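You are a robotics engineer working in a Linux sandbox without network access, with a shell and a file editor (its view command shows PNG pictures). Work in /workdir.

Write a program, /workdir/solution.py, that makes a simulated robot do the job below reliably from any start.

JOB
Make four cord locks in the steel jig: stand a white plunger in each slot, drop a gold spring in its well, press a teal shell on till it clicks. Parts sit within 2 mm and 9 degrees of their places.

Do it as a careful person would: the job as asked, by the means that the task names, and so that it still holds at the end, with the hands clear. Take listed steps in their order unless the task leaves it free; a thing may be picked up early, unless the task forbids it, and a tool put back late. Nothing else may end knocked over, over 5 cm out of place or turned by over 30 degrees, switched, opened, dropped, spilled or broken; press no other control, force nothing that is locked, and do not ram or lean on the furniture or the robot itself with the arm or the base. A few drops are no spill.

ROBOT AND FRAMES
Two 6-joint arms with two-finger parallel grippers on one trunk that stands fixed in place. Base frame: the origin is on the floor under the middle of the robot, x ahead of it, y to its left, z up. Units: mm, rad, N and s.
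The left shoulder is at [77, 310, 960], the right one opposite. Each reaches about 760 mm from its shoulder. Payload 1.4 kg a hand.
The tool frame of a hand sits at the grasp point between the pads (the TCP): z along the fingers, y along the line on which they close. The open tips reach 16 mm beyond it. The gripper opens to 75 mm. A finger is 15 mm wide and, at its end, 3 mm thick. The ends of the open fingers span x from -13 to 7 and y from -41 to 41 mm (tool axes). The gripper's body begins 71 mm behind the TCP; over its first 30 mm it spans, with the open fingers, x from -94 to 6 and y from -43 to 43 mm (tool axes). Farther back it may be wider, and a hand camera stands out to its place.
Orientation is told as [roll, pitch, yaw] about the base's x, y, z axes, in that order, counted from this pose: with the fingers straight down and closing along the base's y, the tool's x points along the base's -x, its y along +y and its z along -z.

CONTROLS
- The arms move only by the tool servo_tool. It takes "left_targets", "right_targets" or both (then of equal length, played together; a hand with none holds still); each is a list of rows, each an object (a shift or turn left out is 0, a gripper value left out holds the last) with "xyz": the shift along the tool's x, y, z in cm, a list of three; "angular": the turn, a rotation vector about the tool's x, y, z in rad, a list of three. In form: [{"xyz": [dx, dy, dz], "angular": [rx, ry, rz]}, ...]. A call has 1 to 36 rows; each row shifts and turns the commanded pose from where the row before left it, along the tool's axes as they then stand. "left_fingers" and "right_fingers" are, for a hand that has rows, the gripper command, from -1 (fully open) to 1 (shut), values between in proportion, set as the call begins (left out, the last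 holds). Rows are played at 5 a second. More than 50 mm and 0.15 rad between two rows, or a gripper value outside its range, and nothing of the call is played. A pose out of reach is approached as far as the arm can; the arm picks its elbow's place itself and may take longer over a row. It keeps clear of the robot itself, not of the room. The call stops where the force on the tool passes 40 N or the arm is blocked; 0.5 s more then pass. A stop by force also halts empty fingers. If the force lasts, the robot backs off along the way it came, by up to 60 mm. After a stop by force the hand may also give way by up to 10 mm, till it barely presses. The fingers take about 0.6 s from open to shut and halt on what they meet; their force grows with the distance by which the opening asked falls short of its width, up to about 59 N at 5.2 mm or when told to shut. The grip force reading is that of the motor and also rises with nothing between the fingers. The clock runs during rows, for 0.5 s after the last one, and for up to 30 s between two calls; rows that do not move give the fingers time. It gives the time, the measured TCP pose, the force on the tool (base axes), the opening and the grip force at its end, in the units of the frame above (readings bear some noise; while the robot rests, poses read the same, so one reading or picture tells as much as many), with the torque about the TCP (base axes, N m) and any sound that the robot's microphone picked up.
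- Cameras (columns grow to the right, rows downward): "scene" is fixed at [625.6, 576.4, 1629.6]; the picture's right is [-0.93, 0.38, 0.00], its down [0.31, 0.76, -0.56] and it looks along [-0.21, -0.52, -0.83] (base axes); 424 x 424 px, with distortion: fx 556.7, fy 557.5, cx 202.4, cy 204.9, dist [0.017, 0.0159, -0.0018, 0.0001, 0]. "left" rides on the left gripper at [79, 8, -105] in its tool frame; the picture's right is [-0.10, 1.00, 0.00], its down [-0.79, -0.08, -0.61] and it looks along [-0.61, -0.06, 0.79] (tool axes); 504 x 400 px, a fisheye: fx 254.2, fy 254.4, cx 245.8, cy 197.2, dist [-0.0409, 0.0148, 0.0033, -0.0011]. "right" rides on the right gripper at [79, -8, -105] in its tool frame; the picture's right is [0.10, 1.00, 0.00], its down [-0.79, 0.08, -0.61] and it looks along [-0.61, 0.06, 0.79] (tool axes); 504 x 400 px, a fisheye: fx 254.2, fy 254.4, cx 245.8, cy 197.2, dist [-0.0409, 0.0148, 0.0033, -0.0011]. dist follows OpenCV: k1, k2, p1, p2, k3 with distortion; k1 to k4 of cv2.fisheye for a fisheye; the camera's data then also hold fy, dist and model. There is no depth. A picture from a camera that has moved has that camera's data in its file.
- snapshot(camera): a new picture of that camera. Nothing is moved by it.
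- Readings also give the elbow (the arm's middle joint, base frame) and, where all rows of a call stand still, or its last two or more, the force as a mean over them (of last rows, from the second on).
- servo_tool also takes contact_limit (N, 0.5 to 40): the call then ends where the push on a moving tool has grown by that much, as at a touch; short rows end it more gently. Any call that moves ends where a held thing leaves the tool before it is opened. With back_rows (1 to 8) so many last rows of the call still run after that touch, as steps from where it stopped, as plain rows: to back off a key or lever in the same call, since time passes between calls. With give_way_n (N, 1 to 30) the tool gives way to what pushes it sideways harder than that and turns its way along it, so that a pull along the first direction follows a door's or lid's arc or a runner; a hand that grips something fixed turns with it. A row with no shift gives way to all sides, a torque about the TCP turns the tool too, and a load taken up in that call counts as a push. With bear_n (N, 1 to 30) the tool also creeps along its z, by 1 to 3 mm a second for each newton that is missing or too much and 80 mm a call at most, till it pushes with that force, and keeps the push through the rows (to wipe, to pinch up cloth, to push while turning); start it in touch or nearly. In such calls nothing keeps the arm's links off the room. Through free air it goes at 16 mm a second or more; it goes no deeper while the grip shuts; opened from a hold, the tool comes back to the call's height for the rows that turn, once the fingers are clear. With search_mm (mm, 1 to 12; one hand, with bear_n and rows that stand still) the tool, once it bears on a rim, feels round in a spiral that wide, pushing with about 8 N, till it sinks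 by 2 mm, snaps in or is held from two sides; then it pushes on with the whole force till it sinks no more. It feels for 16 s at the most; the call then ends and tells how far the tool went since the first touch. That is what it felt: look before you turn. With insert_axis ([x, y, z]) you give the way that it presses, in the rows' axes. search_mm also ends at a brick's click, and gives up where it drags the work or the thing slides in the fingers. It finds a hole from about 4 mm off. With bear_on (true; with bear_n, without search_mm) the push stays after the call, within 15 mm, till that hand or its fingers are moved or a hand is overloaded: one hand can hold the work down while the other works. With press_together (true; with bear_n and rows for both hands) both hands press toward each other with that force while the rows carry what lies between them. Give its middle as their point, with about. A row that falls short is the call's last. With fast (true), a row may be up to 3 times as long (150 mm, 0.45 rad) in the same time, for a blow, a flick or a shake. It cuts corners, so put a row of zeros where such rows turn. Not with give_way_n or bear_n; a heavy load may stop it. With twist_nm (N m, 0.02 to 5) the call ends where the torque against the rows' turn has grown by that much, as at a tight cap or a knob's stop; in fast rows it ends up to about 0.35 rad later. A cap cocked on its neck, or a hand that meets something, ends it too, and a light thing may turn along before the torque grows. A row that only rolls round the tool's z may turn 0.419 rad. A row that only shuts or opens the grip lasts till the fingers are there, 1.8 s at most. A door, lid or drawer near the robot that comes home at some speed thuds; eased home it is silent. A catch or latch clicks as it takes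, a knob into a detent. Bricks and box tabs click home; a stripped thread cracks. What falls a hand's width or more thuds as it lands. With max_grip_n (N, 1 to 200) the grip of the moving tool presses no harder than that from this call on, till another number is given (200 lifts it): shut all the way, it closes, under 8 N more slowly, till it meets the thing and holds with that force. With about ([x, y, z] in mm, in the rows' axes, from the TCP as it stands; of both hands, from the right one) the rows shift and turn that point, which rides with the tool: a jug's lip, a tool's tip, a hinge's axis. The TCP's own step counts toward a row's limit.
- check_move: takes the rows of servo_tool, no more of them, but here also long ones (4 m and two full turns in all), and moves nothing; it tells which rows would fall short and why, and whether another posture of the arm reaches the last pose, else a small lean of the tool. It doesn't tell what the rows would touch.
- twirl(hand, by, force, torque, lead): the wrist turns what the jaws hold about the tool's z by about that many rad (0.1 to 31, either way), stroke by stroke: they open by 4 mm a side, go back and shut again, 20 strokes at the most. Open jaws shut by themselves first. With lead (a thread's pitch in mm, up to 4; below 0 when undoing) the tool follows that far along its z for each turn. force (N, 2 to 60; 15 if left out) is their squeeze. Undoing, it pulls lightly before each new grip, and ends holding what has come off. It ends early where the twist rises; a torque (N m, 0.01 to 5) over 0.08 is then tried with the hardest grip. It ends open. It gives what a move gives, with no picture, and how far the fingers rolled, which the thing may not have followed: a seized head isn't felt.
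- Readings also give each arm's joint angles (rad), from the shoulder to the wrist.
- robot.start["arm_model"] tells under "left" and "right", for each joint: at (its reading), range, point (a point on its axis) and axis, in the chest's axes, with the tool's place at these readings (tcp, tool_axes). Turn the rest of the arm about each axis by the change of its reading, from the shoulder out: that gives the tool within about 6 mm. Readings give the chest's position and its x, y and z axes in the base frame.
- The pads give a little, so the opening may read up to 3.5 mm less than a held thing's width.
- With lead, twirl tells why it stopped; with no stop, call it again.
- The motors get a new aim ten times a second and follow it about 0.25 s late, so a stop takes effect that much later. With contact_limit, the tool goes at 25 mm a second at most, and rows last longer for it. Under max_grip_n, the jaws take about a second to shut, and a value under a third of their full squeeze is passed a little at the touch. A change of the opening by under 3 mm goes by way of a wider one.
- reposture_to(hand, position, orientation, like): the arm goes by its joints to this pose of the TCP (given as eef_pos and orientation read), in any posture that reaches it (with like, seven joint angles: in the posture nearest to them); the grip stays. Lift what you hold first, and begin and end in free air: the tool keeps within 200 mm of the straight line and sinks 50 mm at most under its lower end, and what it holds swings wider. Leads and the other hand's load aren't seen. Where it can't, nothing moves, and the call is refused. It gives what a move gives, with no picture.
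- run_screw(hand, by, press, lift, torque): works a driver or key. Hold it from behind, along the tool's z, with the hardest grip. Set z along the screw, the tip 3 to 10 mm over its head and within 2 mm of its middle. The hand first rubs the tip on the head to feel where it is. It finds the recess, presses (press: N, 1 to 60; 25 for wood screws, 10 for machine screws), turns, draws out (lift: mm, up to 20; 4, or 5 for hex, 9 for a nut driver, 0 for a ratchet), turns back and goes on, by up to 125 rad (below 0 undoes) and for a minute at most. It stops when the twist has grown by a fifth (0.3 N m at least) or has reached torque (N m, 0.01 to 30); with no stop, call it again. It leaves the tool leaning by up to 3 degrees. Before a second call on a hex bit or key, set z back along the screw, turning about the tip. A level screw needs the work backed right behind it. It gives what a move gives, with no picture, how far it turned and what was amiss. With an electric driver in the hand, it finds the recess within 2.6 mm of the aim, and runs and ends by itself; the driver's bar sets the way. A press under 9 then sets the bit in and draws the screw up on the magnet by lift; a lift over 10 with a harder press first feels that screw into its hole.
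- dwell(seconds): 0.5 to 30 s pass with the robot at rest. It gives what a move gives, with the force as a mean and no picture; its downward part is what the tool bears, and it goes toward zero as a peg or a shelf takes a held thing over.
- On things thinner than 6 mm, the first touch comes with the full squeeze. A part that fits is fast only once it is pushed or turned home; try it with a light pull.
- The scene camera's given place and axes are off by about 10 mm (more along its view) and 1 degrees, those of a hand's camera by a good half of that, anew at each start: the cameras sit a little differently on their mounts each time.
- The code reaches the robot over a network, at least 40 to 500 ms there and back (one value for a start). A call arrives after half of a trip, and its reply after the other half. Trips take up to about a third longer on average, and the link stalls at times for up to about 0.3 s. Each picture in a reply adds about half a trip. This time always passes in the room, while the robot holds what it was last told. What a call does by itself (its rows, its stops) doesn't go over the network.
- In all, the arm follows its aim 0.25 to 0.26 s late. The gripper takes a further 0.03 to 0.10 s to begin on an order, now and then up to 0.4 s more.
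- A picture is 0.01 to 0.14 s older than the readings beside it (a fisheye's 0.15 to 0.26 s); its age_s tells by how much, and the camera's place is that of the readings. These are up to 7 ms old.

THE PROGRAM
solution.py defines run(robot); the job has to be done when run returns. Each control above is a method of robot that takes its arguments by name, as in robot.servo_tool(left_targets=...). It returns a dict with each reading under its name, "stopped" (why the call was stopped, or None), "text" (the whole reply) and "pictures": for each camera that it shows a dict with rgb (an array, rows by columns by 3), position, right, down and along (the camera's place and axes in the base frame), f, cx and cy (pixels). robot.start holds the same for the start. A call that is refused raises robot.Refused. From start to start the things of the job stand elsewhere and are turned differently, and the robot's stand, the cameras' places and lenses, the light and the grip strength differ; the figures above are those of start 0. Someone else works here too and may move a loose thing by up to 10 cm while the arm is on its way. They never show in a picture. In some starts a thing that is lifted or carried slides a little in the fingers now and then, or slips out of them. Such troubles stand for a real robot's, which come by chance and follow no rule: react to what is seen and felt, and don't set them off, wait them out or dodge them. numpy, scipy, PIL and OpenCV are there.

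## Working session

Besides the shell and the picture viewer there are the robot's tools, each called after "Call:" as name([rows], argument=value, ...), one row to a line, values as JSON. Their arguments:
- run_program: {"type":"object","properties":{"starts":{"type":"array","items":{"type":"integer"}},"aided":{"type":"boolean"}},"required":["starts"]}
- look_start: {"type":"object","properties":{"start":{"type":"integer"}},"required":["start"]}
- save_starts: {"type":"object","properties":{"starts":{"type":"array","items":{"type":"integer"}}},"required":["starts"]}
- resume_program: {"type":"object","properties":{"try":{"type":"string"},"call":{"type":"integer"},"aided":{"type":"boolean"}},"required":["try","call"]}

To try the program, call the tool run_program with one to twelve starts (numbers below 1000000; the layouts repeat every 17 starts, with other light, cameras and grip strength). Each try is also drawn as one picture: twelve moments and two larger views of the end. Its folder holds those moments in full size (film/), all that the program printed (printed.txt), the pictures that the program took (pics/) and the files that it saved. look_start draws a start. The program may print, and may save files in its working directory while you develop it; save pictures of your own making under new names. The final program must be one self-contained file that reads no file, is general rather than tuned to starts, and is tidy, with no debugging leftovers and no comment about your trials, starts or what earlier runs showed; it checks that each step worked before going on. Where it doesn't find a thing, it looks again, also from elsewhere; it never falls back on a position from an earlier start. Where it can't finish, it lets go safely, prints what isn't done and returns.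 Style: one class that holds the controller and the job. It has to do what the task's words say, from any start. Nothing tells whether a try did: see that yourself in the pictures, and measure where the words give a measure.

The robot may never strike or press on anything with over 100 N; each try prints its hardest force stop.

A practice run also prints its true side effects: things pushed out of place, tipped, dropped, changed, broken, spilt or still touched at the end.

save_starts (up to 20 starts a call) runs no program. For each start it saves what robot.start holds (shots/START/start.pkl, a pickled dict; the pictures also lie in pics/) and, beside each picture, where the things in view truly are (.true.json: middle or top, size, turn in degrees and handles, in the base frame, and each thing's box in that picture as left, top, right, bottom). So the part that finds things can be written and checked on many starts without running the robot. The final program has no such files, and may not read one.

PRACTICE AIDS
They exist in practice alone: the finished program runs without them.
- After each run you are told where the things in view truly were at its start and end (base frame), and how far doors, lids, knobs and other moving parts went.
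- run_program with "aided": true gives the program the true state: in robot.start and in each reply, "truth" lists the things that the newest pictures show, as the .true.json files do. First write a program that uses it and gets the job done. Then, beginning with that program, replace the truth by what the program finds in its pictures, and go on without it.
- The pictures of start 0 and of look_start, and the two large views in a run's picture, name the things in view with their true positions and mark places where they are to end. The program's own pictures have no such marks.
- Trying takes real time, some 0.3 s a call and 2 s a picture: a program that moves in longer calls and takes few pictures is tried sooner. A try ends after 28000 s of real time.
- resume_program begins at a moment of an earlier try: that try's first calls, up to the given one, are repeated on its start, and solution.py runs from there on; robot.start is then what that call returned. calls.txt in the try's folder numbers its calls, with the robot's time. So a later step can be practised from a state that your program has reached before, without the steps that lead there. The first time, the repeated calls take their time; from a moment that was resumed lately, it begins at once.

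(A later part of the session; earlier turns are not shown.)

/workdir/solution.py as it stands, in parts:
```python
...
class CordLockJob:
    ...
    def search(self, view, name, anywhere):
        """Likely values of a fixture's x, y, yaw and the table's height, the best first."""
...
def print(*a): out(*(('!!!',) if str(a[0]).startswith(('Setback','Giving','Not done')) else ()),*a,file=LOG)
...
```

View /workdir/pics/m.png

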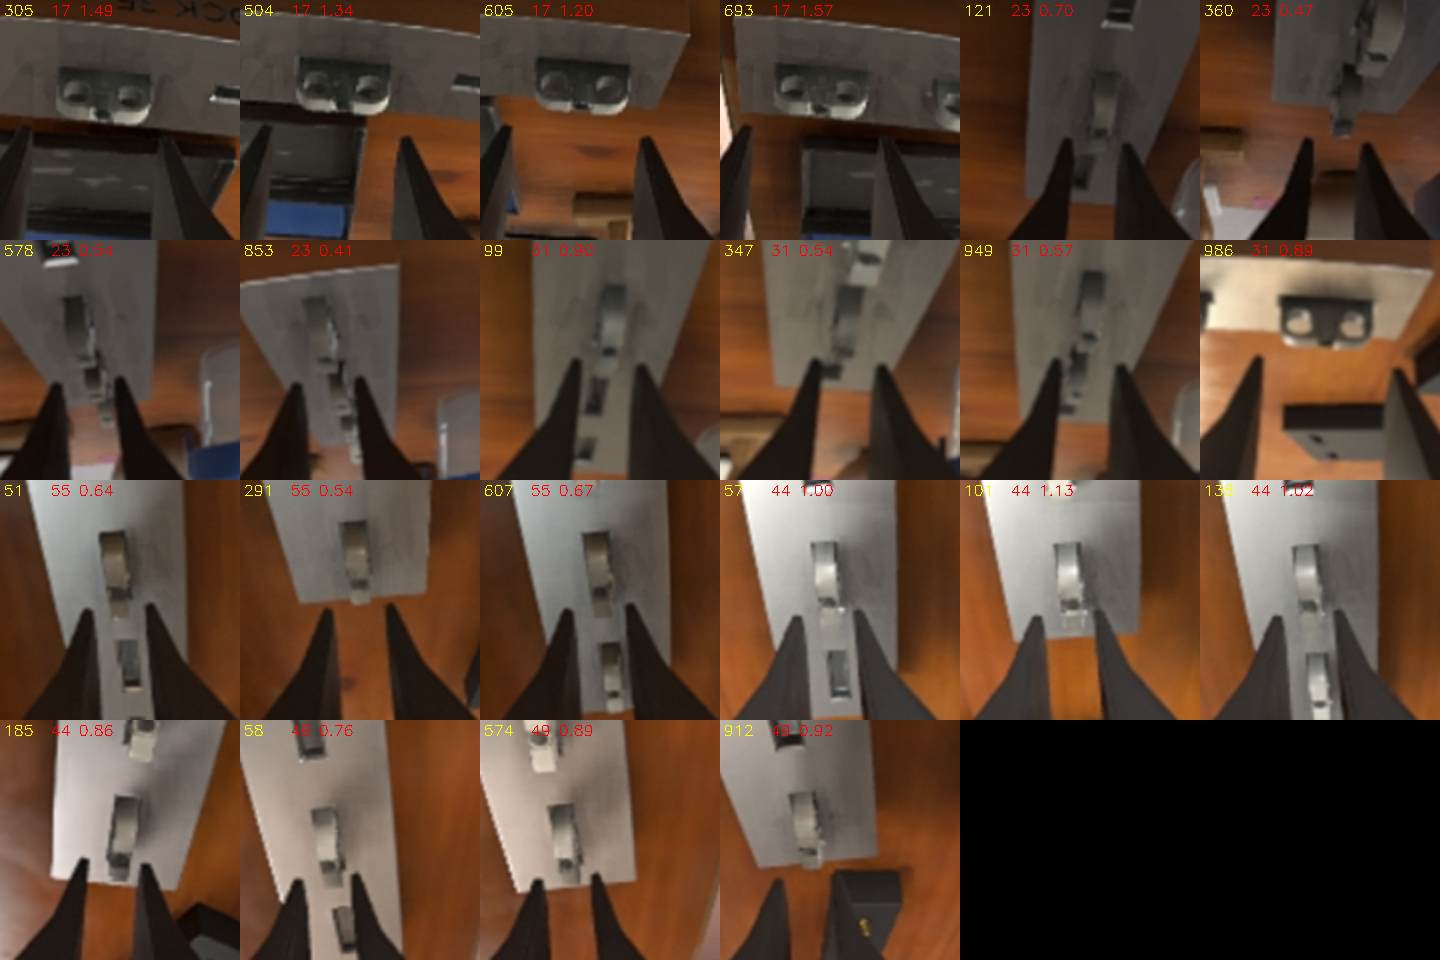

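```bash
cd /workdir; grep '^!!!\|^PLAN\|^SEEN\|Traceback\|Error' runs/017_start17/dev.txt | grep -v 'FOLLOW\|SETTLE' | cut -c1-190 | head -70
```

```text
PLAN plunger 0 left end=False tilt=0.35 up=0.35 op=17.0 low=False cost=0.08 slot None (array([466.65,  -1.09, 772.7 ]), np.float64(0.31)) 4.1s
!!! INSPECT plunger [468.  -1. 744.] 100.0 [55, 59, 63, 67] score 1.30 [449.3 -17.4 755.6] ang [-159.    0.   -5.] tilt 5 TRUE [([450.0, -17.0, 749.0], 17.0, 0)] 5s
PLAN plunger None left end=False tilt=0.26 up=0.35 op=17.0 low=False cost=0.04 slot None (array([487.69,  19.71, 773.53]), np.float64(0.13)) 4.5s
!!! INSPECT plunger [490.  19. 751.] 100.0 [99, 103] score 2.13 [481.6   6.8 750.6] ang [-170.   -1.    2.] tilt 2 TRUE [([481.0, 6.0, 749.0], 6.0, 0)] 3s
PLAN plunger None right end=True tilt=0.44 up=0.44 op=37.0 low=False cost=0.57 slot 1 4.71238898038469 1.2s
SEEN plunger 305 1.49 [0.05] [ 591.9 -150.5  763.7] ang [87. -3.  2.] tilt 3 TRUE [([589.0, -152.0, 765.0], -93.0, 0), ([589.0, -152.0, 766.0], -94.0, 1)]
PLAN plunger 1 left end=False tilt=0.35 up=0.35 op=17.0 low=False cost=0.08 slot None (array([456.79, -11.43, 769.41]), np.float64(0.42)) 3.0s
!!! INSPECT plunger [459. -12. 743.] 100.0 [347, 351, 355, 359] score 1.46 [440.6 -21.3 755. ] ang [24.  7.  5.] tilt 9 TRUE [([443.0, -22.0, 749.0], 23.0, 0)] 5s
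PLAN plunger None left end=True tilt=0.26 up=0.39 op=37.0 low=False cost=0.32 slot None (array([456.02,   2.29, 771.  ]), np.float64(-0.51)) 3.2s
!!! Setback: a part slipped out of the left hand.
!!! INSPECT plunger [457.  -6. 846.] 100.0 [379, 383, 387, 391] score 1.89 [474.8  14.7 746.4] ang [-29.  87. -24.] tilt 87 TRUE [([475.0, 15.0, 743.0], 123.0, 90)] 5s
!!! INSPECT plunger [489.  27. 750.] 20.0 [396, 400, 404] score 2.06 [475.8  15.3 743.9] ang [161.  91. 139.] tilt 89 TRUE [([475.0, 15.0, 743.0], 123.0, 90)] 4s
PLAN plunger None left end=True tilt=-0.58 up=0.99 op=37.0 low=True cost=11.63 slot None (array([479.74,  70.98, 762.81]), np.float64(0.72)) 3.5s
!!! INSPECT plunger [494.  82. 746.] 100.0 [444, 448, 452, 456] score 1.91 [480.8  69.7 750.6] ang [132.  -0.   3.] tilt 3 TRUE [([481.0, 69.0, 749.0], -50.0, 0)] 5s
PLAN plunger None right end=True tilt=0.53 up=0.53 op=37.0 low=False cost=0.74 slot 2 4.71238898038469 0.8s
SEEN plunger 504 1.34 [0.33] [ 593.6 -105.1  764. ] ang [88. -0.  1.] tilt 1 TRUE [([591.0, -106.0, 765.0], -92.0, 0), ([591.0, -106.0, 766.0], -92.0, 1)]
PLAN plunger 3 left end=False tilt=0.17 up=0.17 op=17.0 low=False cost=0.02 slot None (array([449.2 ,  20.91, 770.78]), np.float64(-0.85)) 3.0s
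!!! INSPECT plunger [451.  19. 744.] 100.0 [537, 541, 545, 549] score 1.93 [434.2   8.1 751.1] ang [132.   0.   3.] tilt 3 TRUE [([434.0, 6.0, 749.0], -50.0, 0)] 5s
PLAN plunger None right end=True tilt=0.61 up=0.61 op=37.0 low=False cost=0.69 slot 3 4.71238898038469 1.1s
SEEN plunger 605 1.20 [0.53] [593.8 -59.9 765.2] ang [83.  0.  6.] tilt 6 TRUE [([594.0, -60.0, 765.0], -92.0, 0)]
PLAN plunger 2 left end=False tilt=0.0 up=0.00 op=17.0 low=False cost=0.08 slot None (array([440.29,  29.04, 769.85]), np.float64(-1.27)) 3.4s
!!! INSPECT plunger [440.  31. 744.] 100.0 [642, 646, 650, 654] score 1.96 [424.2  20.5 750.9] ang [-72.  -1.  -3.] tilt 3 TRUE [([424.0, 19.0, 749.0], -74.0, 0)] 4s
PLAN plunger None right end=True tilt=0.44 up=0.44 op=37.0 low=False cost=0.45 slot 0 4.71238898038469 3.0s
SEEN plunger 693 1.57 [] [ 590.3 -197.1  763.7] ang [93. -7. -4.] tilt 8 TRUE [([587.0, -198.0, 765.0], -93.0, 0), ([587.0, -198.0, 766.0], -92.0, 1)]
PLAN spring 3 left end=False tilt=0.84 up=0.84 op=15.0 low=False cost=0.90 slot 2 3.9269908169872414 0.7s
SEEN spring 739 0.39 [0.01] [ 591.4 -107.8  771.3] ang [85.  3. -5.] tilt 6 TRUE [([591.0, -107.0, 771.0], 59.0, 0), ([591.0, -106.0, 778.0], 47.0, 0)]
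PLAN spring 1 right end=False tilt=0.84 up=0.84 op=15.0 low=False cost=0.94 slot 0 4.71238898038469 0.5s
SEEN spring 787 0.26 [0.02] [ 586.9 -198.3  772.3] ang [89. -2.  6.] tilt 6 TRUE [([587.0, -198.0, 771.0], 178.0, 0), ([585.0, -199.0, 779.0], -178.0, 0)]
!!! Setback: no spring is seen at slot 1.
!!! INSPECT spring [ 608. -183.  772.] 100.0 [791, 795] score 0.55 [ 587.8 -197.1  774.3] ang [ 40.  -4. -58.] tilt 58 TRUE [([587.0, -198.0, 771.0], 178.0, 0)] 2s
!!! Setback: no way is found to bring a spring to slot 2.
!!! INSPECT spring [ 609. -182.  776.] 100.0 [799, 803] score 0.63 [ 587.2 -196.8  775.3] ang [ 168.    3. -125.] tilt 125 TRUE [([587.0, -198.0, 771.0], 178.0, 0)] 2s
!!! Setback: no way is found to bring a spring to slot 2.
!!! INSPECT spring [ 609. -182.  777.] 100.0 [807, 811] score 0.61 [ 588.4 -196.5  771. ] ang [-165.   -1.    7.] tilt 7 TRUE [([587.0, -198.0, 771.0], 178.0, 0)] 2s
!!! ADOPTED [2, 1, 2, 1] {'plunger': [], 'spring': [0, 2], 'shell': [0, 1, 2, 3]}
PLAN spring 2 left end=False tilt=0.76 up=0.76 op=15.0 low=False cost=0.70 slot 3 3.9269908169872414 0.3s
SEEN spring 851 0.50 [0.] [594.5 -60.3 771.2] ang [86. -4.  3.] tilt 5 TRUE [([594.0, -60.0, 771.0], 100.0, 0), ([594.0, -61.0, 776.0], 108.0, 1)]
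PLAN spring 0 right end=False tilt=0.68 up=0.68 op=15.0 low=False cost=0.68 slot 1 4.71238898038469 0.1s
SEEN spring 902 0.78 [] [ 588.4 -152.   772.6] ang [88. -8.  1.] tilt 8 TRUE [([589.0, -152.0, 771.0], -104.0, 0), ([591.0, -152.0, 778.0], -107.0, 3)]
PLAN shell 3 right end=True tilt=0.44 up=0.44 op=46.0 low=False cost=0.46 slot 0 4.71238898038469 2.4s
SEEN shell 943 1.30 [0.51] [ 587.2 -197.5  772.9] ang [85. -8.  3.] tilt 9 TRUE [([587.0, -198.0, 773.0], -93.0, 0), ([587.0, -198.0, 774.0], -93.0, 2)]
!!! Setback: no way is found to bring a shell to slot 2.
!!! Setback: no way is found to bring a shell to slot 2.
!!! Setback: no way is found to bring a shell to slot 2.
!!! Setback: no way is found to bring a shell to slot 2.
!!! Setback: no way is found to bring a shell to slot 2.
!!! Setback: no way is found to bring a shell to slot 2.
!!! Setback: no way is found to bring a shell to slot 2.
!!! Setback: no way is found to bring a shell to slot 2.
!!! Setback: no way is found to bring a shell to slot 2.
!!! Setback: no way is found to bring a shell to slot 2.
!!! Setback: no way is found to bring a shell to slot 2.
!!! Setback: no way is found to bring a shell to slot 2.
PLAN shell 0 right end=True tilt=0.68 up=0.68 op=46.0 low=False cost=2.16 slot 3 4.71238898038469 1.8s
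SEEN shell 1009 1.34 [0.35] [594.2 -60.  773. ] ang [95. -8.  1.] tilt 8 TRUE [([594.0, -60.0, 774.0], -93.0, 3), ([594.0, -59.0, 773.0], -93.0, 3)]
PLAN shell 1 right end=True tilt=0.53 up=0.53 op=46.0 low=False cost=0.57 slot 1 4.71238898038469 0.1s
SEEN shell 1085 1.24 [0.4] [ 588.6 -151.7  773.3] ang [87. -5. -0.] tilt 5 TRUE [([589.0, -152.0, 773.0], -93.0, 0), ([590.0, -151.0, 773.0], -93.0, 5)]
!!! Not done: slot 3 lacks its shell.
```

```bash
cd /workdir; for s in 23 31 55 44 49; do echo == $s; grep '^!!!\|^PLAN\|Traceback\|Error' runs/017_start$s/dev.txt | grep -v 'FOLLOW\|SETTLE\|INSPECT' | cut -c1-130 | uniq -c | head -34; done
```

```text
== 23
      1 PLAN plunger 2 left end=False tilt=0.35 up=0.35 op=17.0 low=False cost=0.09 slot None (array([436.71,   1.25, 763.95]), np.float64
      1 PLAN plunger None right end=False tilt=0.44 up=0.44 op=17.0 low=False cost=0.17 slot 2 0.0 1.5s
      1 !!! Setback: no plunger is seen at slot 3.
      1 !!! Setback: a plunger is lost.
      1 PLAN plunger 1 right end=False tilt=0.76 up=0.76 op=17.0 low=False cost=1.33 slot 3 0.0 0.5s
      1 !!! Setback: no plunger is seen at slot 4.
      1 !!! Setback: a plunger is lost.
      1 PLAN plunger 3 left end=False tilt=0.76 up=0.76 op=17.0 low=False cost=1.00 slot 1 0.0 0.3s
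      1 !!! Setback: no plunger is seen at slot 2.
      1 !!! Setback: a plunger is lost.
      1 PLAN plunger 0 left end=False tilt=0.68 up=0.68 op=17.0 low=False cost=0.57 slot 0 0.0 0.2s
      1 !!! Setback: no plunger is seen at slot 1.
      1 PLAN plunger None right end=False tilt=0.84 up=-2.07 op=17.0 low=False cost=1.26 slot None (array([ 449.23, -136.26,  764.84]), np
      1 !!! Setback: the plunger is not where it was.
      1 PLAN plunger None left end=False tilt=0.76 up=-2.25 op=17.0 low=False cost=1.35 slot None (array([392.62, 177.22, 765.09]), np.flo
      1 !!! Setback: the fingers closed to 0.0 mm on a plunger.
      1 PLAN plunger None right end=True tilt=0.76 up=-2.38 op=30.0 low=False cost=2.02 slot None (array([ 487.99, -267.82,  757.51]), np.
      1 !!! Setback: the fingers closed to 0.0 mm on a plunger.
      1 PLAN plunger None right end=False tilt=0.61 up=-2.53 op=10.0 low=False cost=2.23 slot None (array([403.19, -89.95, 768.63]), np.fl
      1 !!! Not done: slot 1 lacks its plunger, spring, shell.
      1 !!! Not done: slot 2 lacks its plunger, spring, shell.
      1 !!! Not done: slot 3 lacks its plunger, spring, shell.
      1 !!! Not done: slot 4 lacks its plunger, spring, shell.
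== 31
      1 PLAN plunger 2 left end=False tilt=0.26 up=0.26 op=17.0 low=False cost=0.04 slot None (array([449.24,  -7.75, 766.48]), np.float64
      1 PLAN plunger None right end=False tilt=0.44 up=0.44 op=17.0 low=False cost=0.17 slot 2 3.141592653589793 1.4s
      1 !!! Setback: no plunger is seen at slot 3.
      1 !!! Setback: a plunger is lost.
      1 PLAN plunger 1 right end=False tilt=0.68 up=0.68 op=17.0 low=False cost=1.14 slot 1 3.141592653589793 0.5s
      1 !!! Setback: no plunger is seen at slot 2.
      1 !!! Setback: a plunger is lost.
      1 PLAN plunger 3 right end=False tilt=0.84 up=0.84 op=17.0 low=False cost=1.28 slot 1 3.141592653589793 0.3s
      1 !!! Setback: something is in the right hand's way.
      1 PLAN plunger None right end=False tilt=0.53 up=0.53 op=17.0 low=False cost=0.83 slot 2 3.141592653589793 0.6s
      1 !!! Setback: the jig fixture is not where it was.
      1 PLAN plunger None right end=False tilt=0.53 up=0.53 op=30.0 low=True cost=1.42 slot None (array([ 464.33, -280.8 ,  758.58]), np.f
      1 PLAN plunger None right end=True tilt=-0.58 up=0.99 op=37.0 low=True cost=12.80 slot None (array([536.1 ,  -9.  , 756.46]), np.flo
      1 PLAN plunger None right end=False tilt=0.76 up=0.76 op=17.0 low=False cost=0.98 slot 1 3.141592653589793 0.6s
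      1 !!! Setback: something is in the right hand's way.
      1 PLAN plunger None right end=False tilt=0.84 up=0.84 op=17.0 low=False cost=0.95 slot 1 3.141592653589793 0.3s
      1 !!! Setback: something is in the right hand's way.
      1 PLAN plunger None right end=False tilt=0.61 up=0.61 op=17.0 low=False cost=0.90 slot 2 3.141592653589793 0.3s
      1 !!! Setback: no plunger is seen at slot 3.
      1 PLAN plunger 0 right end=True tilt=0.68 up=0.68 op=37.0 low=False cost=1.60 slot 3 4.71238898038469 1.4s
      1 !!! Setback: no plunger is seen at slot 4.
      5 !!! Setback: no way is found to bring a plunger to slot 1.
      1 PLAN plunger None right end=False tilt=0.26 up=0.26 op=17.0 low=False cost=0.28 slot 3 3.141592653589793 0.5s
      1 !!! Setback: something is in the right hand's way.
      1 PLAN plunger None right end=True tilt=0.35 up=0.35 op=37.0 low=False cost=0.48 slot 3 4.71238898038469 1.0s
      1 !!! Setback: something is in the right hand's way.
      1 PLAN plunger None right end=True tilt=0.26 up=0.26 op=37.0 low=False cost=0.51 slot 3 4.71238898038469 0.5s
      1 !!! Setback: something is in the right hand's way.
      1 PLAN plunger None right end=False tilt=0.17 up=0.17 op=17.0 low=False cost=0.27 slot 3 3.141592653589793 0.9s
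      1 !!! Setback: something is in the right hand's way.
      1 PLAN plunger None right end=False tilt=0.26 up=0.26 op=17.0 low=False cost=0.35 slot 3 3.141592653589793 0.9s
      1 !!! Setback: something is in the right hand's way.
      1 PLAN plunger None right end=False tilt=0.26 up=0.26 op=17.0 low=False cost=0.29 slot 3 3.141592653589793 0.6s
      1 !!! Setback: something is in the right hand's way.
== 55
      1 PLAN plunger 1 left end=False tilt=0.17 up=0.17 op=17.0 low=False cost=0.03 slot 2 3.141592653589793 0.8s
      1 !!! Setback: no plunger is seen at slot 3.
      2 !!! Setback: no way is found to bring a plunger to slot 3.
      1 !!! Setback: a plunger is lost.
      1 PLAN plunger 3 left end=False tilt=0.44 up=0.44 op=17.0 low=False cost=0.25 slot 0 3.141592653589793 0.5s
      1 !!! Setback: no plunger is seen at slot 1.
      1 !!! Setback: no way is found to bring a plunger to slot 3.
      1 !!! MOVED cord lock shell [667.0, 472.0, 743.0] 143.0 [663.0, 490.0, 743.0] 175.0
      1 !!! MOVED cord lock shell [663.0, 490.0, 743.0] 175.0 [667.0, 472.0, 743.0] 143.0
      1 !!! MOVED cord lock shell [667.0, 472.0, 743.0] 143.0 [663.0, 490.0, 743.0] 175.0
      1 !!! MOVED cord lock shell [663.0, 490.0, 743.0] 175.0 [667.0, 472.0, 743.0] 143.0
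      1 !!! MOVED cord lock shell [667.0, 472.0, 743.0] 143.0 [663.0, 490.0, 743.0] 175.0
      1 !!! MOVED cord lock shell [663.0, 490.0, 743.0] 175.0 [667.0, 472.0, 743.0] 143.0
      1 !!! MOVED cord lock shell [667.0, 472.0, 743.0] 143.0 [663.0, 490.0, 743.0] 175.0
      1 !!! MOVED cord lock shell [663.0, 490.0, 743.0] 175.0 [656.0, 455.0, 743.0] 31.0
      1 !!! MOVED cord lock shell [656.0, 455.0, 743.0] 31.0 [667.0, 472.0, 743.0] 143.0
      1 !!! MOVED cord lock shell [667.0, 472.0, 743.0] 143.0 [656.0, 455.0, 743.0] 31.0
      1 !!! MOVED cord lock shell [656.0, 455.0, 743.0] 31.0 [667.0, 472.0, 743.0] 143.0
      1 !!! MOVED cord lock shell [667.0, 472.0, 743.0] 143.0 [656.0, 455.0, 743.0] 31.0
      1 !!! MOVED cord lock shell [656.0, 455.0, 743.0] 31.0 [667.0, 472.0, 743.0] 143.0
      1 !!! MOVED cord lock shell [667.0, 472.0, 743.0] 143.0 [656.0, 455.0, 743.0] 31.0
      1 !!! Setback: a plunger is lost.
      1 PLAN plunger 2 left end=False tilt=0.26 up=0.26 op=17.0 low=False cost=0.48 slot 0 3.141592653589793 0.4s
      1 !!! MOVED cord lock shell [656.0, 455.0, 743.0] 31.0 [667.0, 472.0, 743.0] 143.0
      1 !!! MOVED cord lock shell [667.0, 472.0, 743.0] 143.0 [663.0, 490.0, 743.0] 175.0
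      1 !!! MOVED cord lock shell [663.0, 490.0, 743.0] 175.0 [667.0, 472.0, 743.0] 143.0
      1 !!! MOVED cord lock shell [667.0, 472.0, 743.0] 143.0 [663.0, 490.0, 743.0] 175.0
      1 !!! MOVED cord lock shell [663.0, 490.0, 743.0] 175.0 [667.0, 472.0, 743.0] 143.0
      1 !!! MOVED cord lock shell [667.0, 472.0, 743.0] 143.0 [663.0, 490.0, 743.0] 175.0
      1 !!! MOVED cord lock shell [663.0, 490.0, 743.0] 175.0 [667.0, 472.0, 743.0] 143.0
      1 !!! MOVED cord lock shell [667.0, 472.0, 743.0] 143.0 [663.0, 490.0, 743.0] 175.0
      1 !!! MOVED cord lock shell [663.0, 490.0, 743.0] 175.0 [667.0, 472.0, 743.0] 143.0
      1 !!! MOVED cord lock shell [667.0, 472.0, 743.0] 143.0 [663.0, 490.0, 743.0] 175.0
      1 !!! MOVED cord lock shell [663.0, 490.0, 743.0] 175.0 [667.0, 472.0, 743.0] 143.0
== 44
      1 PLAN plunger 3 left end=False tilt=0.17 up=0.17 op=17.0 low=False cost=0.03 slot 1 3.141592653589793 0.9s
      1 PLAN plunger 2 left end=False tilt=0.17 up=0.17 op=17.0 low=False cost=0.03 slot 0 3.141592653589793 0.7s
      1 PLAN plunger 0 left end=False tilt=0.17 up=0.17 op=17.0 low=False cost=0.03 slot 2 3.141592653589793 0.5s
      1 PLAN plunger 1 right end=False tilt=0.26 up=0.26 op=17.0 low=False cost=0.02 slot 3 0.0 0.2s
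      1 !!! Setback: no plunger is seen at slot 4.
      1 !!! Setback: no way is found to bring a plunger to slot 4.
      1 !!! MOVED cord lock shell [654.0, 463.0, 743.0] 48.0 [671.0, 481.0, 743.0] 40.0
      1 !!! MOVED cord lock shell [671.0, 481.0, 743.0] 40.0 [654.0, 463.0, 743.0] 48.0
      1 !!! MOVED cord lock shell [654.0, 463.0, 743.0] 48.0 [663.0, 440.0, 743.0] 175.0
      1 !!! Setback: a plunger is lost.
      1 PLAN spring 0 left end=False tilt=0.44 up=0.44 op=15.0 low=False cost=0.19 slot 2 3.9269908169872414 1.0s
      1 !!! MOVED cord lock shell [663.0, 440.0, 743.0] 175.0 [654.0, 463.0, 743.0] 48.0
      1 PLAN spring 1 left end=False tilt=0.17 up=0.17 op=15.0 low=False cost=0.01 slot 0 3.9269908169872414 0.8s
      1 PLAN spring 2 left end=False tilt=0.17 up=0.17 op=15.0 low=False cost=0.01 slot 1 3.9269908169872414 0.4s
      1 PLAN shell 1 right end=False tilt=0.17 up=0.17 op=22.0 low=False cost=0.03 slot 1 0.0 0.6s
      1 PLAN shell 0 right end=False tilt=0.17 up=0.17 op=22.0 low=False cost=0.03 slot 2 0.0 0.4s
      1 PLAN shell 2 right end=False tilt=0.17 up=0.17 op=22.0 low=False cost=0.03 slot 0 0.0 0.2s
      1 !!! Not done: slot 4 lacks its plunger, spring, shell.
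== 49
      1 PLAN plunger 2 left end=False tilt=0.17 up=0.17 op=17.0 low=False cost=0.02 slot 2 0.0 0.8s
      1 !!! Setback: no plunger is seen at slot 3.
      1 !!! MOVED cord lock shell [754.0, 613.0, 743.0] 48.0 [756.0, 555.0, 743.0] 31.0
      1 !!! MOVED cord lock shell [756.0, 555.0, 743.0] 31.0 [754.0, 613.0, 743.0] 48.0
      1 !!! MOVED cord lock shell [754.0, 613.0, 743.0] 48.0 [756.0, 555.0, 743.0] 31.0
      1 !!! MOVED cord lock shell [756.0, 555.0, 743.0] 31.0 [754.0, 613.0, 743.0] 48.0
      1 !!! MOVED cord lock shell [754.0, 613.0, 743.0] 48.0 [756.0, 555.0, 743.0] 31.0
      1 !!! MOVED cord lock shell [756.0, 555.0, 743.0] 31.0 [754.0, 613.0, 743.0] 48.0
      1 !!! MOVED cord lock shell [754.0, 613.0, 743.0] 48.0 [756.0, 555.0, 743.0] 31.0
      1 !!! MOVED cord lock shell [756.0, 555.0, 743.0] 31.0 [754.0, 613.0, 743.0] 48.0
      1 !!! MOVED cord lock shell [754.0, 613.0, 743.0] 48.0 [756.0, 555.0, 743.0] 31.0
      1 !!! Setback: no way is found to bring a plunger to slot 2.
      1 !!! MOVED cord lock shell [756.0, 555.0, 743.0] 31.0 [767.0, 572.0, 743.0] 143.0
      1 !!! MOVED cord lock shell [767.0, 572.0, 743.0] 143.0 [756.0, 555.0, 743.0] 31.0
      1 !!! MOVED cord lock shell [756.0, 555.0, 743.0] 31.0 [767.0, 572.0, 743.0] 143.0
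      1 !!! MOVED cord lock shell [767.0, 572.0, 743.0] 143.0 [756.0, 555.0, 743.0] 31.0
      1 !!! MOVED cord lock shell [756.0, 555.0, 743.0] 31.0 [767.0, 572.0, 743.0] 143.0
      1 !!! MOVED cord lock shell [767.0, 572.0, 743.0] 143.0 [756.0, 555.0, 743.0] 31.0
      1 !!! MOVED cord lock shell [756.0, 555.0, 743.0] 31.0 [767.0, 572.0, 743.0] 143.0
      1 !!! MOVED cord lock shell [767.0, 572.0, 743.0] 143.0 [763.0, 590.0, 743.0] 175.0
      1 !!! MOVED cord lock shell [763.0, 590.0, 743.0] 175.0 [756.0, 555.0, 743.0] 31.0
      1 !!! MOVED cord lock shell [756.0, 555.0, 743.0] 31.0 [767.0, 572.0, 743.0] 143.0
      1 !!! MOVED cord lock shell [767.0, 572.0, 743.0] 143.0 [756.0, 555.0, 743.0] 31.0
      1 !!! MOVED cord lock shell [756.0, 555.0, 743.0] 31.0 [767.0, 572.0, 743.0] 143.0
      1 !!! MOVED cord lock shell [767.0, 572.0, 743.0] 143.0 [756.0, 555.0, 743.0] 31.0
      1 !!! MOVED cord lock shell [756.0, 555.0, 743.0] 31.0 [767.0, 572.0, 743.0] 143.0
      1 !!! MOVED cord lock shell [767.0, 572.0, 743.0] 143.0 [756.0, 555.0, 743.0] 31.0
      1 !!! MOVED cord lock shell [756.0, 555.0, 743.0] 31.0 [754.0, 613.0, 743.0] 48.0
      1 !!! MOVED cord lock shell [754.0, 613.0, 743.0] 48.0 [784.0, 564.0, 743.0] -123.0
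      1 !!! MOVED cord lock shell [784.0, 564.0, 743.0] -123.0 [799.0, 552.0, 743.0] 144.0
      1 !!! MOVED cord lock shell [799.0, 552.0, 743.0] 144.0 [800.0, 580.0, 743.0] 26.0
      1 !!! MOVED cord lock shell [800.0, 580.0, 743.0] 26.0 [756.0, 555.0, 743.0] 31.0
      1 !!! MOVED cord lock shell [756.0, 555.0, 743.0] 31.0 [754.0, 613.0, 743.0] 48.0
      1 !!! MOVED cord lock shell [754.0, 613.0, 743.0] 48.0 [763.0, 590.0, 743.0] 175.0
```

```bash
cd /workdir; for s in 55 44 49; do echo == $s; grep -n -B4 -A2 'force\|blocked' runs/017_start$s/dev.txt | grep -v MOVED | cut -c1-200 | head -30; done
```

```text
== 55
579-  look 482 l jig jig:0.98/1.4 spr:0.95/0.5 plu:0.98/0.7 she:0.97/0.4 0.1s foot [-69.35  -0.31  81.7 ] ERR plunger [-0.78 -1.08 -0.2 ] true [252.0, 185.0, 852.0] -88.0 1
580-    483 l t 892.8 [253.8, 183.4, 805.1] F [-0.1, 0.2, 0.6] op 5.5 57.6  
581-  look 484 l jig jig:0.98/1.0 spr:0.96/0.8 plu:0.99/1.0 0.1s foot [-69.26  -0.53  20.39] ERR plunger [ 0.12 -0.99 -0.51] true [252.0, 186.0, 791.0] -88.0 0
582-    485 l t 894.4 [252.7, 183.6, 796.2] F [-0.7, 1.4, 12.6] op 5.5 58.0  
583:    486 l t 896.0 [253.0, 183.8, 795.8] F [0.2, -0.4, 15.3] op 5.5 57.8 stopped in row 2 (left hand): the force on the tool passed its limit at 41 N (the readings are from after the stop); the com
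584:!!! Setback: the left arm was stopped: stopped in row 2 (left hand): the force on the tool passed its limit at 41 N (the readings are from after the stop); the commanded pose is now the measured o
585-    487 l t 897.1 [249.7, 185.2, 818.5] F [-0.6, -0.2, -1.0] op 5.5 58.2  
586-    488 l t 898.6 [248.1, 186.2, 863.9] F [0.1, 0.0, -1.5] op 5.5 57.7  
--
652-  look 533 l jig jig:0.98/1.6 spr:0.95/0.7 plu:0.93/1.9 she:0.97/0.3 0.2s foot [-66.14   1.87  81.01] ERR plunger [ 0.24 -1.52 -0.89] true [250.0, 189.0, 852.0] -88.0 1
653-    534 l t 973.4 [250.2, 186.0, 803.1] F [-0.2, 0.8, 1.0] op 5.0 57.9  
654-  look 535 l jig jig:0.98/1.4 spr:0.98/0.9 plu:0.99/1.5 she:0.96/0.5 0.2s foot [-66.28   2.9   19.61] ERR plunger [ 0.46 -0.54 -0.29] true [248.0, 189.0, 790.0] -88.0 1
655-    536 l t 975.0 [251.5, 184.9, 795.3] F [-1.8, 1.5, 14.3] op 5.0 58.0  
656:    537 l t 976.6 [250.5, 184.3, 794.6] F [-0.6, 0.8, 16.8] op 5.0 58.4 stopped in row 2 (left hand): the force on the tool passed its limit at 44 N (the readings are from after the stop); the com
657:!!! Setback: the left arm was stopped: stopped in row 2 (left hand): the force on the tool passed its limit at 44 N (the readings are from after the stop); the commanded pose is now the measured o
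658-    538 l t 977.6 [247.6, 185.8, 817.3] F [0.4, 0.3, -1.2] op 5.0 58.4  
659-    539 l t 979.1 [245.7, 186.7, 864.9] F [0.3, 0.5, -1.1] op 5.0 58.2  
--
1045-  look 829 l jig jig:0.98/1.2 spr:0.97/0.9 plu:0.98/0.9 she:0.97/0.4 0.1s foot [-69.22   0.25  81.33] ERR plunger [ 0.18 -0.83 -0.57] true [251.0, 186.0, 852.0] -88.0 0
1046-    830 l t 1498.5 [253.1, 185.7, 803.3] F [0.7, 0.0, 1.7] op 5.0 57.2  
1047-  look 831 l jig jig:0.98/1.0 spr:0.93/0.8 plu:0.99/1.5 she:0.96/0.5 0.1s foot [-69.     0.22  19.  ] ERR plunger [-0.02 -0.76 -0.9 ] true [251.0, 186.0, 790.0] -88.0 1
1048-    832 l t 1499.9 [253.5, 185.3, 795.8] F [-2.3, 1.6, 13.2] op 5.0 58.1  
1049:    833 l t 1501.4 [253.4, 183.7, 795.2] F [-0.7, 2.0, 12.7] op 5.0 58.1 stopped in row 2 (left hand): the force on the tool passed its limit at 42 N (the readings are from after the stop); the c
1050:!!! Setback: the left arm was stopped: stopped in row 2 (left hand): the force on the tool passed its limit at 42 N (the readings are from after the stop); the commanded pose is now the measured 
1051-    834 l t 1502.5 [250.3, 184.9, 819.0] F [-0.9, -0.2, -1.3] op 5.0 58.4  
1052-    835 l t 1504.1 [248.2, 186.2, 866.2] F [-0.3, 0.0, -1.1] op 5.0 57.5  
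== 44
30-  look 27 l plunger plu:0.98/1.4 jig:0.95/0.9 0.1s 
31-    28 l t 52.2 [304.5, 205.7, 785.4] F [-0.8, 1.3, 0.4] op 17.4 0.1  
32-  look 29 l plunger plu:0.99/0.8 jig:0.96/0.7 0.1s 
33-    30 l t 53.5 [304.6, 206.0, 785.4] F [-0.6, -0.2, -0.1] op 8.5 0.1  
34:    31 l t 54.3 [304.7, 206.2, 785.9] F [1.6, -0.5, 3.9] op 5.1 53.8 stopped in row 1 (left hand): the force on the tool passed its limit at 40 N (the readings are from after the stop); the command
35-  look 32 l plunger plu:0.99/2.5 jig:0.94/1.3 0.1s 
36-    33 l t 56.2 [304.0, 205.5, 800.3] F [0.5, -0.1, -1.7] op 5.1 54.4  
== 49
1339-    1102 l t 2146.5 [306.2, 414.0, 800.0] F [-1.3, -0.1, -0.4] op 5.1 59.2  
1340-  look 1103 l jig jig:0.98/1.4 plu:0.98/0.9 0.1s foot [65.47  1.03 13.85] ERR plunger [-2.07  0.29  0.95] true [307.0, 403.0, 783.0] -84.0 0
1341-    1104 l t 2148.3 [305.9, 416.1, 798.4] F [-1.4, -1.5, 12.7] op 5.1 59.2  
1342-    1105 l t 2149.6 [302.8, 414.1, 793.1] F [-1.9, -0.5, 31.4] op 5.1 58.7  
1343:    1106 l t 2150.8 [306.2, 415.3, 797.3] F [-1.1, 0.3, 21.9] op 5.1 59.3 stopped in row 1 (left hand): the force on the tool passed its limit at 40 N (the readings are from after the stop); the 
1344:!!! Setback: the left arm was stopped: stopped in row 1 (left hand): the force on the tool passed its limit at 40 N (the readings are from after the stop); the commanded pose is now the measured 
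1345-    1107 l t 2152.1 [303.0, 413.1, 816.2] F [0.7, 0.3, -1.2] op 5.1 58.9  
1346-    1108 l t 2153.8 [300.7, 411.8, 861.9] F [-0.9, 0.1, -1.7] op 5.1 59.1  
```

```bash
cd /workdir; awk '/look 55 /,/SEEN plunger 305/' runs/017_start17/dev.txt | grep -v '^    [0-9]' | cut -c1-230 | head -70
```

```text
  look 55 r None spr!:0.37/0.7,0.37/0.7 she:0.64/1.2,0.64/1.2 jig!:0.40/1.8 0.3s 
  look 59 r None she!:0.11/1.9,0.00/2.7 jig:0.92/3.7 plu:0.86/3.4 spr:0.96/1.5 0.2s 
  look 63 r None jig:0.96/2.9 she:0.92/3.0 spr:0.94/0.8 0.1s 
  look 67 r None spr:0.63/4.1,0.63/4.1 plu:0.93/1.8 0.1s 
!!! INSPECT plunger [468.  -1. 744.] 100.0 [55, 59, 63, 67] score 1.30 [449.3 -17.4 755.6] ang [-159.    0.   -5.] tilt 5 TRUE [([450.0, -17.0, 749.0], 17.0, 0)] 5s
!!! SETTLE [449.3 -17.4 755.6] ang [-159.    0.   -5.] tilt 5 TRUE [([450.0, -17.0, 749.0], 17.0, 0)]
PLAN plunger None left end=False tilt=0.26 up=0.35 op=17.0 low=False cost=0.04 slot None (array([487.69,  19.71, 773.53]), np.float64(0.13)) 4.5s
  look 72 l None jig:0.90/0.9 she:0.99/0.8 spr:0.97/0.6 plu!:0.77/1.2 0.2s 
!!! FOLLOW 72 {'jig', 'shell', 'spring'} 1.91 [-1.94  1.32] [447.4 -16.3 755.7] ang [-159.    0.   -5.] tilt 5 TRUE [([450.0, -17.0, 749.0], 17.0, 0)]
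  look 74 l None jig:0.84/1.0,0.84/1.0 she:0.99/1.4 spr:0.95/0.7 plu:0.82/1.2 0.3s 
!!! FOLLOW 74 {'plunger', 'jig', 'shell', 'spring'} 1.94 [-2.49 -0.98] [444.6 -16.9 756.8] ang [-159.    0.   -5.] tilt 5 TRUE [([450.0, -17.0, 749.0], 17.0, 0)]
  look 78 l None jig:0.95/2.0 she:0.99/1.8 plu:0.84/0.8 spr:0.93/0.7 0.2s 
  look 81 l None jig:0.95/2.1 she:0.99/0.9 spr:0.88/0.6 plu:0.85/0.9 0.2s 
  look 83 l None jig:0.90/1.6 she:0.99/1.0 spr:0.96/0.9 plu:0.85/0.8 0.2s 
  look 87 l None jig:0.93/1.9 she:0.99/1.2 spr:0.95/0.4 plu:0.81/1.0 0.2s 
  look 99 l None spr:0.96/1.2 jig:0.96/1.7 she:0.98/1.3 0.1s 
  look 103 l None she:0.99/1.4 jig:0.97/0.9 spr:0.91/0.5 plu:0.97/0.8 0.2s 
!!! INSPECT plunger [490.  19. 751.] 100.0 [99, 103] score 2.13 [481.6   6.8 750.6] ang [-170.   -1.    2.] tilt 2 TRUE [([481.0, 6.0, 749.0], 6.0, 0)] 3s
!!! SETTLE [481.6   6.8 749.5] ang [-170.    0.    0.] tilt 0 TRUE [([481.0, 6.0, 749.0], 6.0, 0)]
PLAN plunger None right end=True tilt=0.44 up=0.44 op=37.0 low=False cost=0.57 slot 1 4.71238898038469 1.2s
  look 108 r None spr:0.80/3.0,0.80/3.0 0.1s 
!!! FOLLOW 108 {'spring'} 1.28 [0.13 2.88] [481.5   9.5 749.6] ang [-170.    0.    0.] tilt 0 TRUE [([481.0, 6.0, 749.0], 6.0, 0)]
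  look 110 r None spr:0.75/2.9,0.75/2.9 0.1s 
!!! FOLLOW 110 {'spring'} 1.22 [1.6  0.33] [482.8   9.6 750.2] ang [-170.    0.    0.] tilt 0 TRUE [([481.0, 6.0, 749.0], 6.0, 0)]
  look 114 r None spr!:0.56/1.1,0.56/1.1 0.2s 
  look 117 r None spr:0.68/1.9,0.68/1.9 0.1s 
  look 119 r None spr!:0.56/3.1,0.56/3.2 0.2s 
  look 123 r jig jig:0.83/5.2,0.83/5.1 she:0.98/2.2 spr:0.88/0.2 0.2s foot [-20.53  17.04  80.85] ERR plunger [ 5.93  0.42 -1.05] true [566.0, -149.0, 852.0] -94.0 1
  look 125 r jig jig:0.88/3.3 she:0.97/1.1 0.1s foot [-22.49   2.92  22.12] ERR plunger [ 4.87 -0.17 -1.78] true [581.0, -151.0, 794.0] -94.0 1
  look 132 r jig jig:0.95/2.2 she:0.97/0.9 0.1s foot [-23.66   0.55   2.08] ERR plunger [ 4.15  0.53 -1.82] true [584.0, -153.0, 774.0] -94.0 1
  look 139 r jig jig:0.99/1.6 she:0.97/0.6 0.1s foot [-23.45  -0.25   2.62] ERR plunger [ 4.03 -0.29 -1.28] true [585.0, -152.0, 774.0] -94.0 1
  look 148 r jig jig:0.95/2.5 she:0.97/0.9 0.1s foot [-23.33  -1.03  -1.15] ERR plunger [ 3.78 -0.22 -1.05] true [586.0, -152.0, 770.0] -94.0 1
  look 150 r jig jig:0.95/3.2 she:0.97/0.9 0.1s foot [-24.01   1.11   3.55] ERR plunger [ 3.64  0.22 -1.35] true [584.0, -153.0, 775.0] -94.0 1
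  look 153 r jig jig:0.95/1.4 she:0.97/0.4 0.1s foot [-23.48  -0.24   4.41] ERR plunger [ 3.98 -0.33 -1.49] true [585.0, -152.0, 776.0] -94.0 1
  look 163 r jig jig:0.95/1.9 she:0.96/1.0 0.1s foot [-23.18  -1.79  -1.11] ERR plunger [ 3.47 -0.13 -1.01] true [587.0, -152.0, 770.0] -94.0 1
  look 165 r jig jig:0.97/3.6 she:0.97/0.8 0.1s foot [-24.1    0.94   2.15] ERR plunger [ 3.83  0.13 -1.75] true [584.0, -153.0, 774.0] -94.0 0
  look 173 r jig jig:0.95/2.4 she:0.97/0.7 0.1s foot [-24.06   1.21   3.26] ERR plunger [ 3.54  0.17 -1.64] true [584.0, -153.0, 775.0] -94.0 0
  look 179 r jig jig:0.95/2.8 she:0.97/0.6 0.1s foot [-23.86   0.84   2.72] ERR plunger [ 3.9   0.35 -1.18] true [584.0, -153.0, 774.0] -94.0 0
  look 188 r jig jig:0.96/1.5 she:0.97/0.6 0.1s foot [-23.44  -0.44  -1.06] ERR plunger [ 3.16 -0.3  -0.96] true [586.0, -152.0, 770.0] -94.0 1
  look 190 r jig jig:0.96/3.0 she:0.97/0.5 0.1s foot [-23.79   0.87   3.28] ERR plunger [ 3.86  0.43 -1.62] true [584.0, -153.0, 775.0] -94.0 0
  look 198 r jig jig:0.95/2.0 she:0.97/0.8 0.1s foot [-23.05  -1.     2.83] ERR plunger [ 3.77  0.06 -1.07] true [586.0, -152.0, 774.0] -94.0 0
  look 207 r jig jig:0.95/1.2 she:0.97/0.8 0.1s foot [-22.58  -2.15  -1.08] ERR plunger [ 3.87  0.46 -0.98] true [587.0, -152.0, 770.0] -94.0 1
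  look 209 r jig jig:0.95/3.1 she:0.97/0.9 0.1s foot [-23.14  -0.15   2.14] ERR plunger [ 3.95  0.03 -1.76] true [585.0, -152.0, 774.0] -94.0 0
  look 217 r jig jig:0.98/2.7 she:0.97/0.8 0.1s foot [-21.78  -0.93   3.44] ERR plunger [ 3.77  0.33 -1.46] true [586.0, -151.0, 775.0] -94.0 0
  look 219 r jig jig:0.95/1.9 she:0.97/0.2 0.1s foot [-21.89  -0.28   2.73] ERR plunger [ 3.11  0.24 -1.17] true [586.0, -151.0, 774.0] -94.0 0
  look 228 r jig jig:0.95/1.2 she:0.97/0.3 0.1s foot [-21.41  -1.22  -0.93] ERR plunger [ 3.03 -0.31 -1.83] true [587.0, -150.0, 771.0] -94.0 1
  look 230 r jig jig:0.97/2.2 she:0.97/0.2 0.1s foot [-21.22  -0.31   5.16] ERR plunger [ 3.14 -0.09 -0.74] true [586.0, -150.0, 776.0] -94.0 0
  look 236 r jig jig:0.97/5.0 she:0.97/1.5 0.1s foot [-22.34  -0.35   3.89] ERR plunger [ 3.17 -0.21 -1.01] true [586.0, -151.0, 775.0] -94.0 0
  look 243 r jig jig:0.95/2.0 she:0.97/0.5 0.1s foot [-24.4    0.04   2.11] ERR plunger [ 3.66 -0.24 -0.79] true [585.0, -153.0, 773.0] -94.0 0
  look 253 r jig jig:0.95/1.6 she:0.97/0.9 0.1s foot [-24.44  -1.    -1.13] ERR plunger [ 3.67 -0.35 -1.03] true [586.0, -153.0, 770.0] -94.0 0
  look 255 r jig jig:0.95/2.9 she:0.97/0.5 0.1s foot [-24.8    0.46   2.51] ERR plunger [ 3.23  0.39 -1.39] true [585.0, -154.0, 774.0] -94.0 0
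  look 259 r jig jig:0.97/3.9 she:0.97/1.7 0.1s foot [-24.62   0.94   4.71] ERR plunger [ 3.76  0.59 -1.2 ] true [584.0, -154.0, 776.0] -94.0 0
  look 262 r jig jig:0.95/1.3 she:0.97/0.4 0.1s foot [-23.26   1.95   3.71] ERR plunger [ 3.82 -0.01 -1.19] true [583.0, -152.0, 775.0] -94.0 0
  look 271 r jig jig:0.95/1.4 she:0.97/0.8 0.1s foot [-22.74   0.85  -1.11] ERR plunger [ 3.96 -0.52 -1.01] true [584.0, -151.0, 770.0] -94.0 0
  look 273 r jig jig:0.97/2.8 she:0.97/0.4 0.1s foot [-22.99   2.2    4.  ] ERR plunger [ 3.62  0.3  -0.9 ] true [583.0, -152.0, 775.0] -94.0 0
  look 281 r jig jig:0.98/3.1 she:0.97/1.5 0.1s foot [-21.64  -1.33   3.2 ] ERR plunger [ 3.22 -0.56 -1.7 ] true [587.0, -150.0, 775.0] -94.0 0
  look 288 r jig jig:0.98/2.4 she:0.97/0.9 0.1s foot [-22.1   -2.18   3.14] ERR plunger [ 2.99 -0.08 -1.76] true [588.0, -151.0, 775.0] -94.0 0
  look 293 r jig jig:0.97/1.9 she:0.97/0.5 0.1s foot [-22.74  -1.83   2.8 ] ERR plunger [ 3.62  0.31 -1.1 ] true [587.0, -152.0, 774.0] -94.0 0
  look 302 r jig jig:0.96/1.8 she:0.97/0.6 0.1s foot [-22.91  -3.95  -5.22] ERR plunger [ 3.66  0.02 -1.12] true [589.0, -152.0, 766.0] -94.0 1
  look 305 r jig jig:0.88/2.5 she:0.97/0.6 0.1s []
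SEEN plunger 305 1.49 [0.05] [ 591.9 -150.5  763.7] ang [87. -3.  2.] tilt 3 TRUE [([589.0, -152.0, 765.0], -93.0, 0), ([589.0, -152.0, 766.0], -94.0, 1)]
```

```bash
cd /workdir; for s in 17 23 31 55 44 49; do ls -l --time-style=full-iso runs/017_start$s/{dev.txt,film.png,solution.py} | awk '{print $7,$9}' | tr '\n' ' '; echo; done; ls runs | grep 017
cat > s2.py <<'E'
import sys,glob,re
for d in sorted(sum([glob.glob(f'runs/{a}*') for a in sys.argv[1:]],[])):
    cur=None;out=[]
    for l in open(d+'/dev.txt'):
        if l.startswith('PLAN'): cur=[' '.join(l.split()[1:6]),[]]; out.append(cur)
        m=re.search(r'look (\d+) . jig .*foot \[(.*?)\] ERR \w+ \[(.*?)\]',l)
        if m and cur: cur[1].append((int(m[1]),[round(float(x),1) for x in m[3].split()]))
    for a,e in out:
        if len(e)>2: print(d[5:],a,len(e),e[2])
E
python3 s2.py 016 017 | grep 'None\|tilt=0.[678]'
```

```text
15:32:21.884690620 runs/017_start17/dev.txt 00:00:00.000000000 runs/017_start17/film.png 14:42:47.953902315 runs/017_start17/solution.py 
15:18:40.012474057 runs/017_start23/dev.txt 00:00:00.000000000 runs/017_start23/film.png 14:43:33.334445127 runs/017_start23/solution.py 
15:36:59.407267681 runs/017_start31/dev.txt 00:00:00.000000000 runs/017_start31/film.png 14:42:48.508484851 runs/017_start31/solution.py 
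15:15:27.874218569 runs/017_start55/dev.txt 00:00:00.000000000 runs/017_start55/film.png 14:43:33.191066463 runs/017_start55/solution.py 
15:13:14.781023195 runs/017_start44/dev.txt 00:00:00.000000000 runs/017_start44/film.png 14:42:48.425903248 runs/017_start44/solution.py 
15:44:50.959574877 runs/017_start49/dev.txt 00:00:00.000000000 runs/017_start49/film.png 14:43:31.450244739 runs/017_start49/solution.py 
017_start17
017_start23
017_start31
017_start44
017_start47
017_start49
017_start55
016_start18 plunger None left end=False tilt=0.17 4 (266, [0.0, 0.2, -0.0])
016_start18 spring None right end=False tilt=0.26 4 (637, [1.8, 0.2, 0.2])
016_start18 spring None left end=False tilt=0.35 4 (925, [1.6, 0.8, -0.8])
016_start18 shell None left end=False tilt=0.35 3 (1039, [-0.6, 0.7, -0.1])
016_start18 shell None right end=False tilt=0.17 4 (1274, [0.8, 0.1, 1.0])
016_start18 shell None right end=False tilt=0.35 3 (1338, [0.3, 0.2, 0.5])
017_start17 plunger None right end=True tilt=0.44 32 (132, [4.2, 0.5, -1.8])
017_start17 plunger None right end=True tilt=0.53 4 (491, [2.6, -0.2, 0.1])
017_start17 plunger None right end=True tilt=0.61 6 (581, [0.6, -0.0, -0.8])
017_start17 plunger None right end=True tilt=0.44 4 (680, [2.0, 0.3, -1.3])
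017_start17 spring 3 left end=False tilt=0.84 5 (722, [-0.9, 0.5, -0.2])
017_start17 spring 1 right end=False tilt=0.84 6 (768, [0.7, 1.0, -0.3])
017_start17 spring 2 left end=False tilt=0.76 4 (842, [-1.2, 0.4, -0.5])
017_start17 spring 0 right end=False tilt=0.68 5 (885, [-1.4, 0.3, -0.3])
017_start17 shell 0 right end=True tilt=0.68 5 (980, [-1.1, -0.1, -1.1])
017_start23 plunger None right end=False tilt=0.44 6 (98, [1.5, 0.7, -1.1])
017_start23 plunger 1 right end=False tilt=0.76 4 (349, [-0.5, 0.6, -0.6])
017_start23 plunger 3 left end=False tilt=0.76 4 (565, [0.8, -0.5, -0.5])
017_start23 plunger 0 left end=False tilt=0.68 6 (826, [-0.6, 0.1, -0.2])
017_start31 plunger None right end=False tilt=0.44 4 (87, [1.2, -0.9, -1.2])
017_start31 plunger 1 right end=False tilt=0.68 5 (327, [0.7, -1.1, -2.1])
017_start31 plunger 3 right end=False tilt=0.84 3 (549, [0.1, -1.3, -1.7])
017_start31 plunger None right end=False tilt=0.53 10 (613, [0.7, -0.2, -0.1])
017_start31 plunger None right end=False tilt=0.84 3 (877, [-1.6, -0.7, -0.1])
017_start31 plunger None right end=False tilt=0.61 4 (937, [-0.1, -1.4, -0.3])
017_start31 plunger 0 right end=True tilt=0.68 4 (975, [-1.4, -0.5, -0.4])
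017_start49 plunger None left end=False tilt=0.44 4 (902, [-0.7, -0.1, 1.0])
017_start55 plunger None left end=False tilt=0.17 4 (597, [0.5, 0.1, -0.2])
```

```bash
cd /workdir; ls -l --time-style=full-iso runs/017_start47 | head; ls runs/017_start47/pics | wc -l; tail -5 runs/017_start47/dev.txt | cut -c1-220;  grep '^!!!\|^PLAN\|Traceback\|Error' runs/017_start47/dev.txt | grep -v 'FOLLOW\|SETTLE\|INSPECT\|MOVED' | cut -c1-130 | uniq -c | head -44
```

```text
total 96
-rw-r--r-- 1 agent agent  2806 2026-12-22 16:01:15.922710470 +0000 dev.txt
drwxr-xr-x 2 agent agent  4096 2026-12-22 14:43:35.758171659 +0000 pics
-rw-r--r-- 1 agent agent     0 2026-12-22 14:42:46.951742251 +0000 printed.txt
-rw-r--r-- 1 agent agent 89898 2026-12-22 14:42:46.456743274 +0000 solution.py
22
!!! Setback: no way is found to bring a plunger to slot 1.
!!! Setback: no way is found to bring a plunger to slot 1.
!!! Setback: no way is found to bring a plunger to slot 1.
!!! Setback: no way is found to bring a plunger to slot 1.
PLAN plunger 1 left end=False tilt=0.17 up=0.17 op=17.0 low=False cost=2.50 slot 2 0.0 2.3s
     24 !!! Setback: no way is found to bring a plunger to slot 1.
      1 PLAN plunger 1 left end=False tilt=0.17 up=0.17 op=17.0 low=False cost=2.50 slot 2 0.0 2.3s
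```

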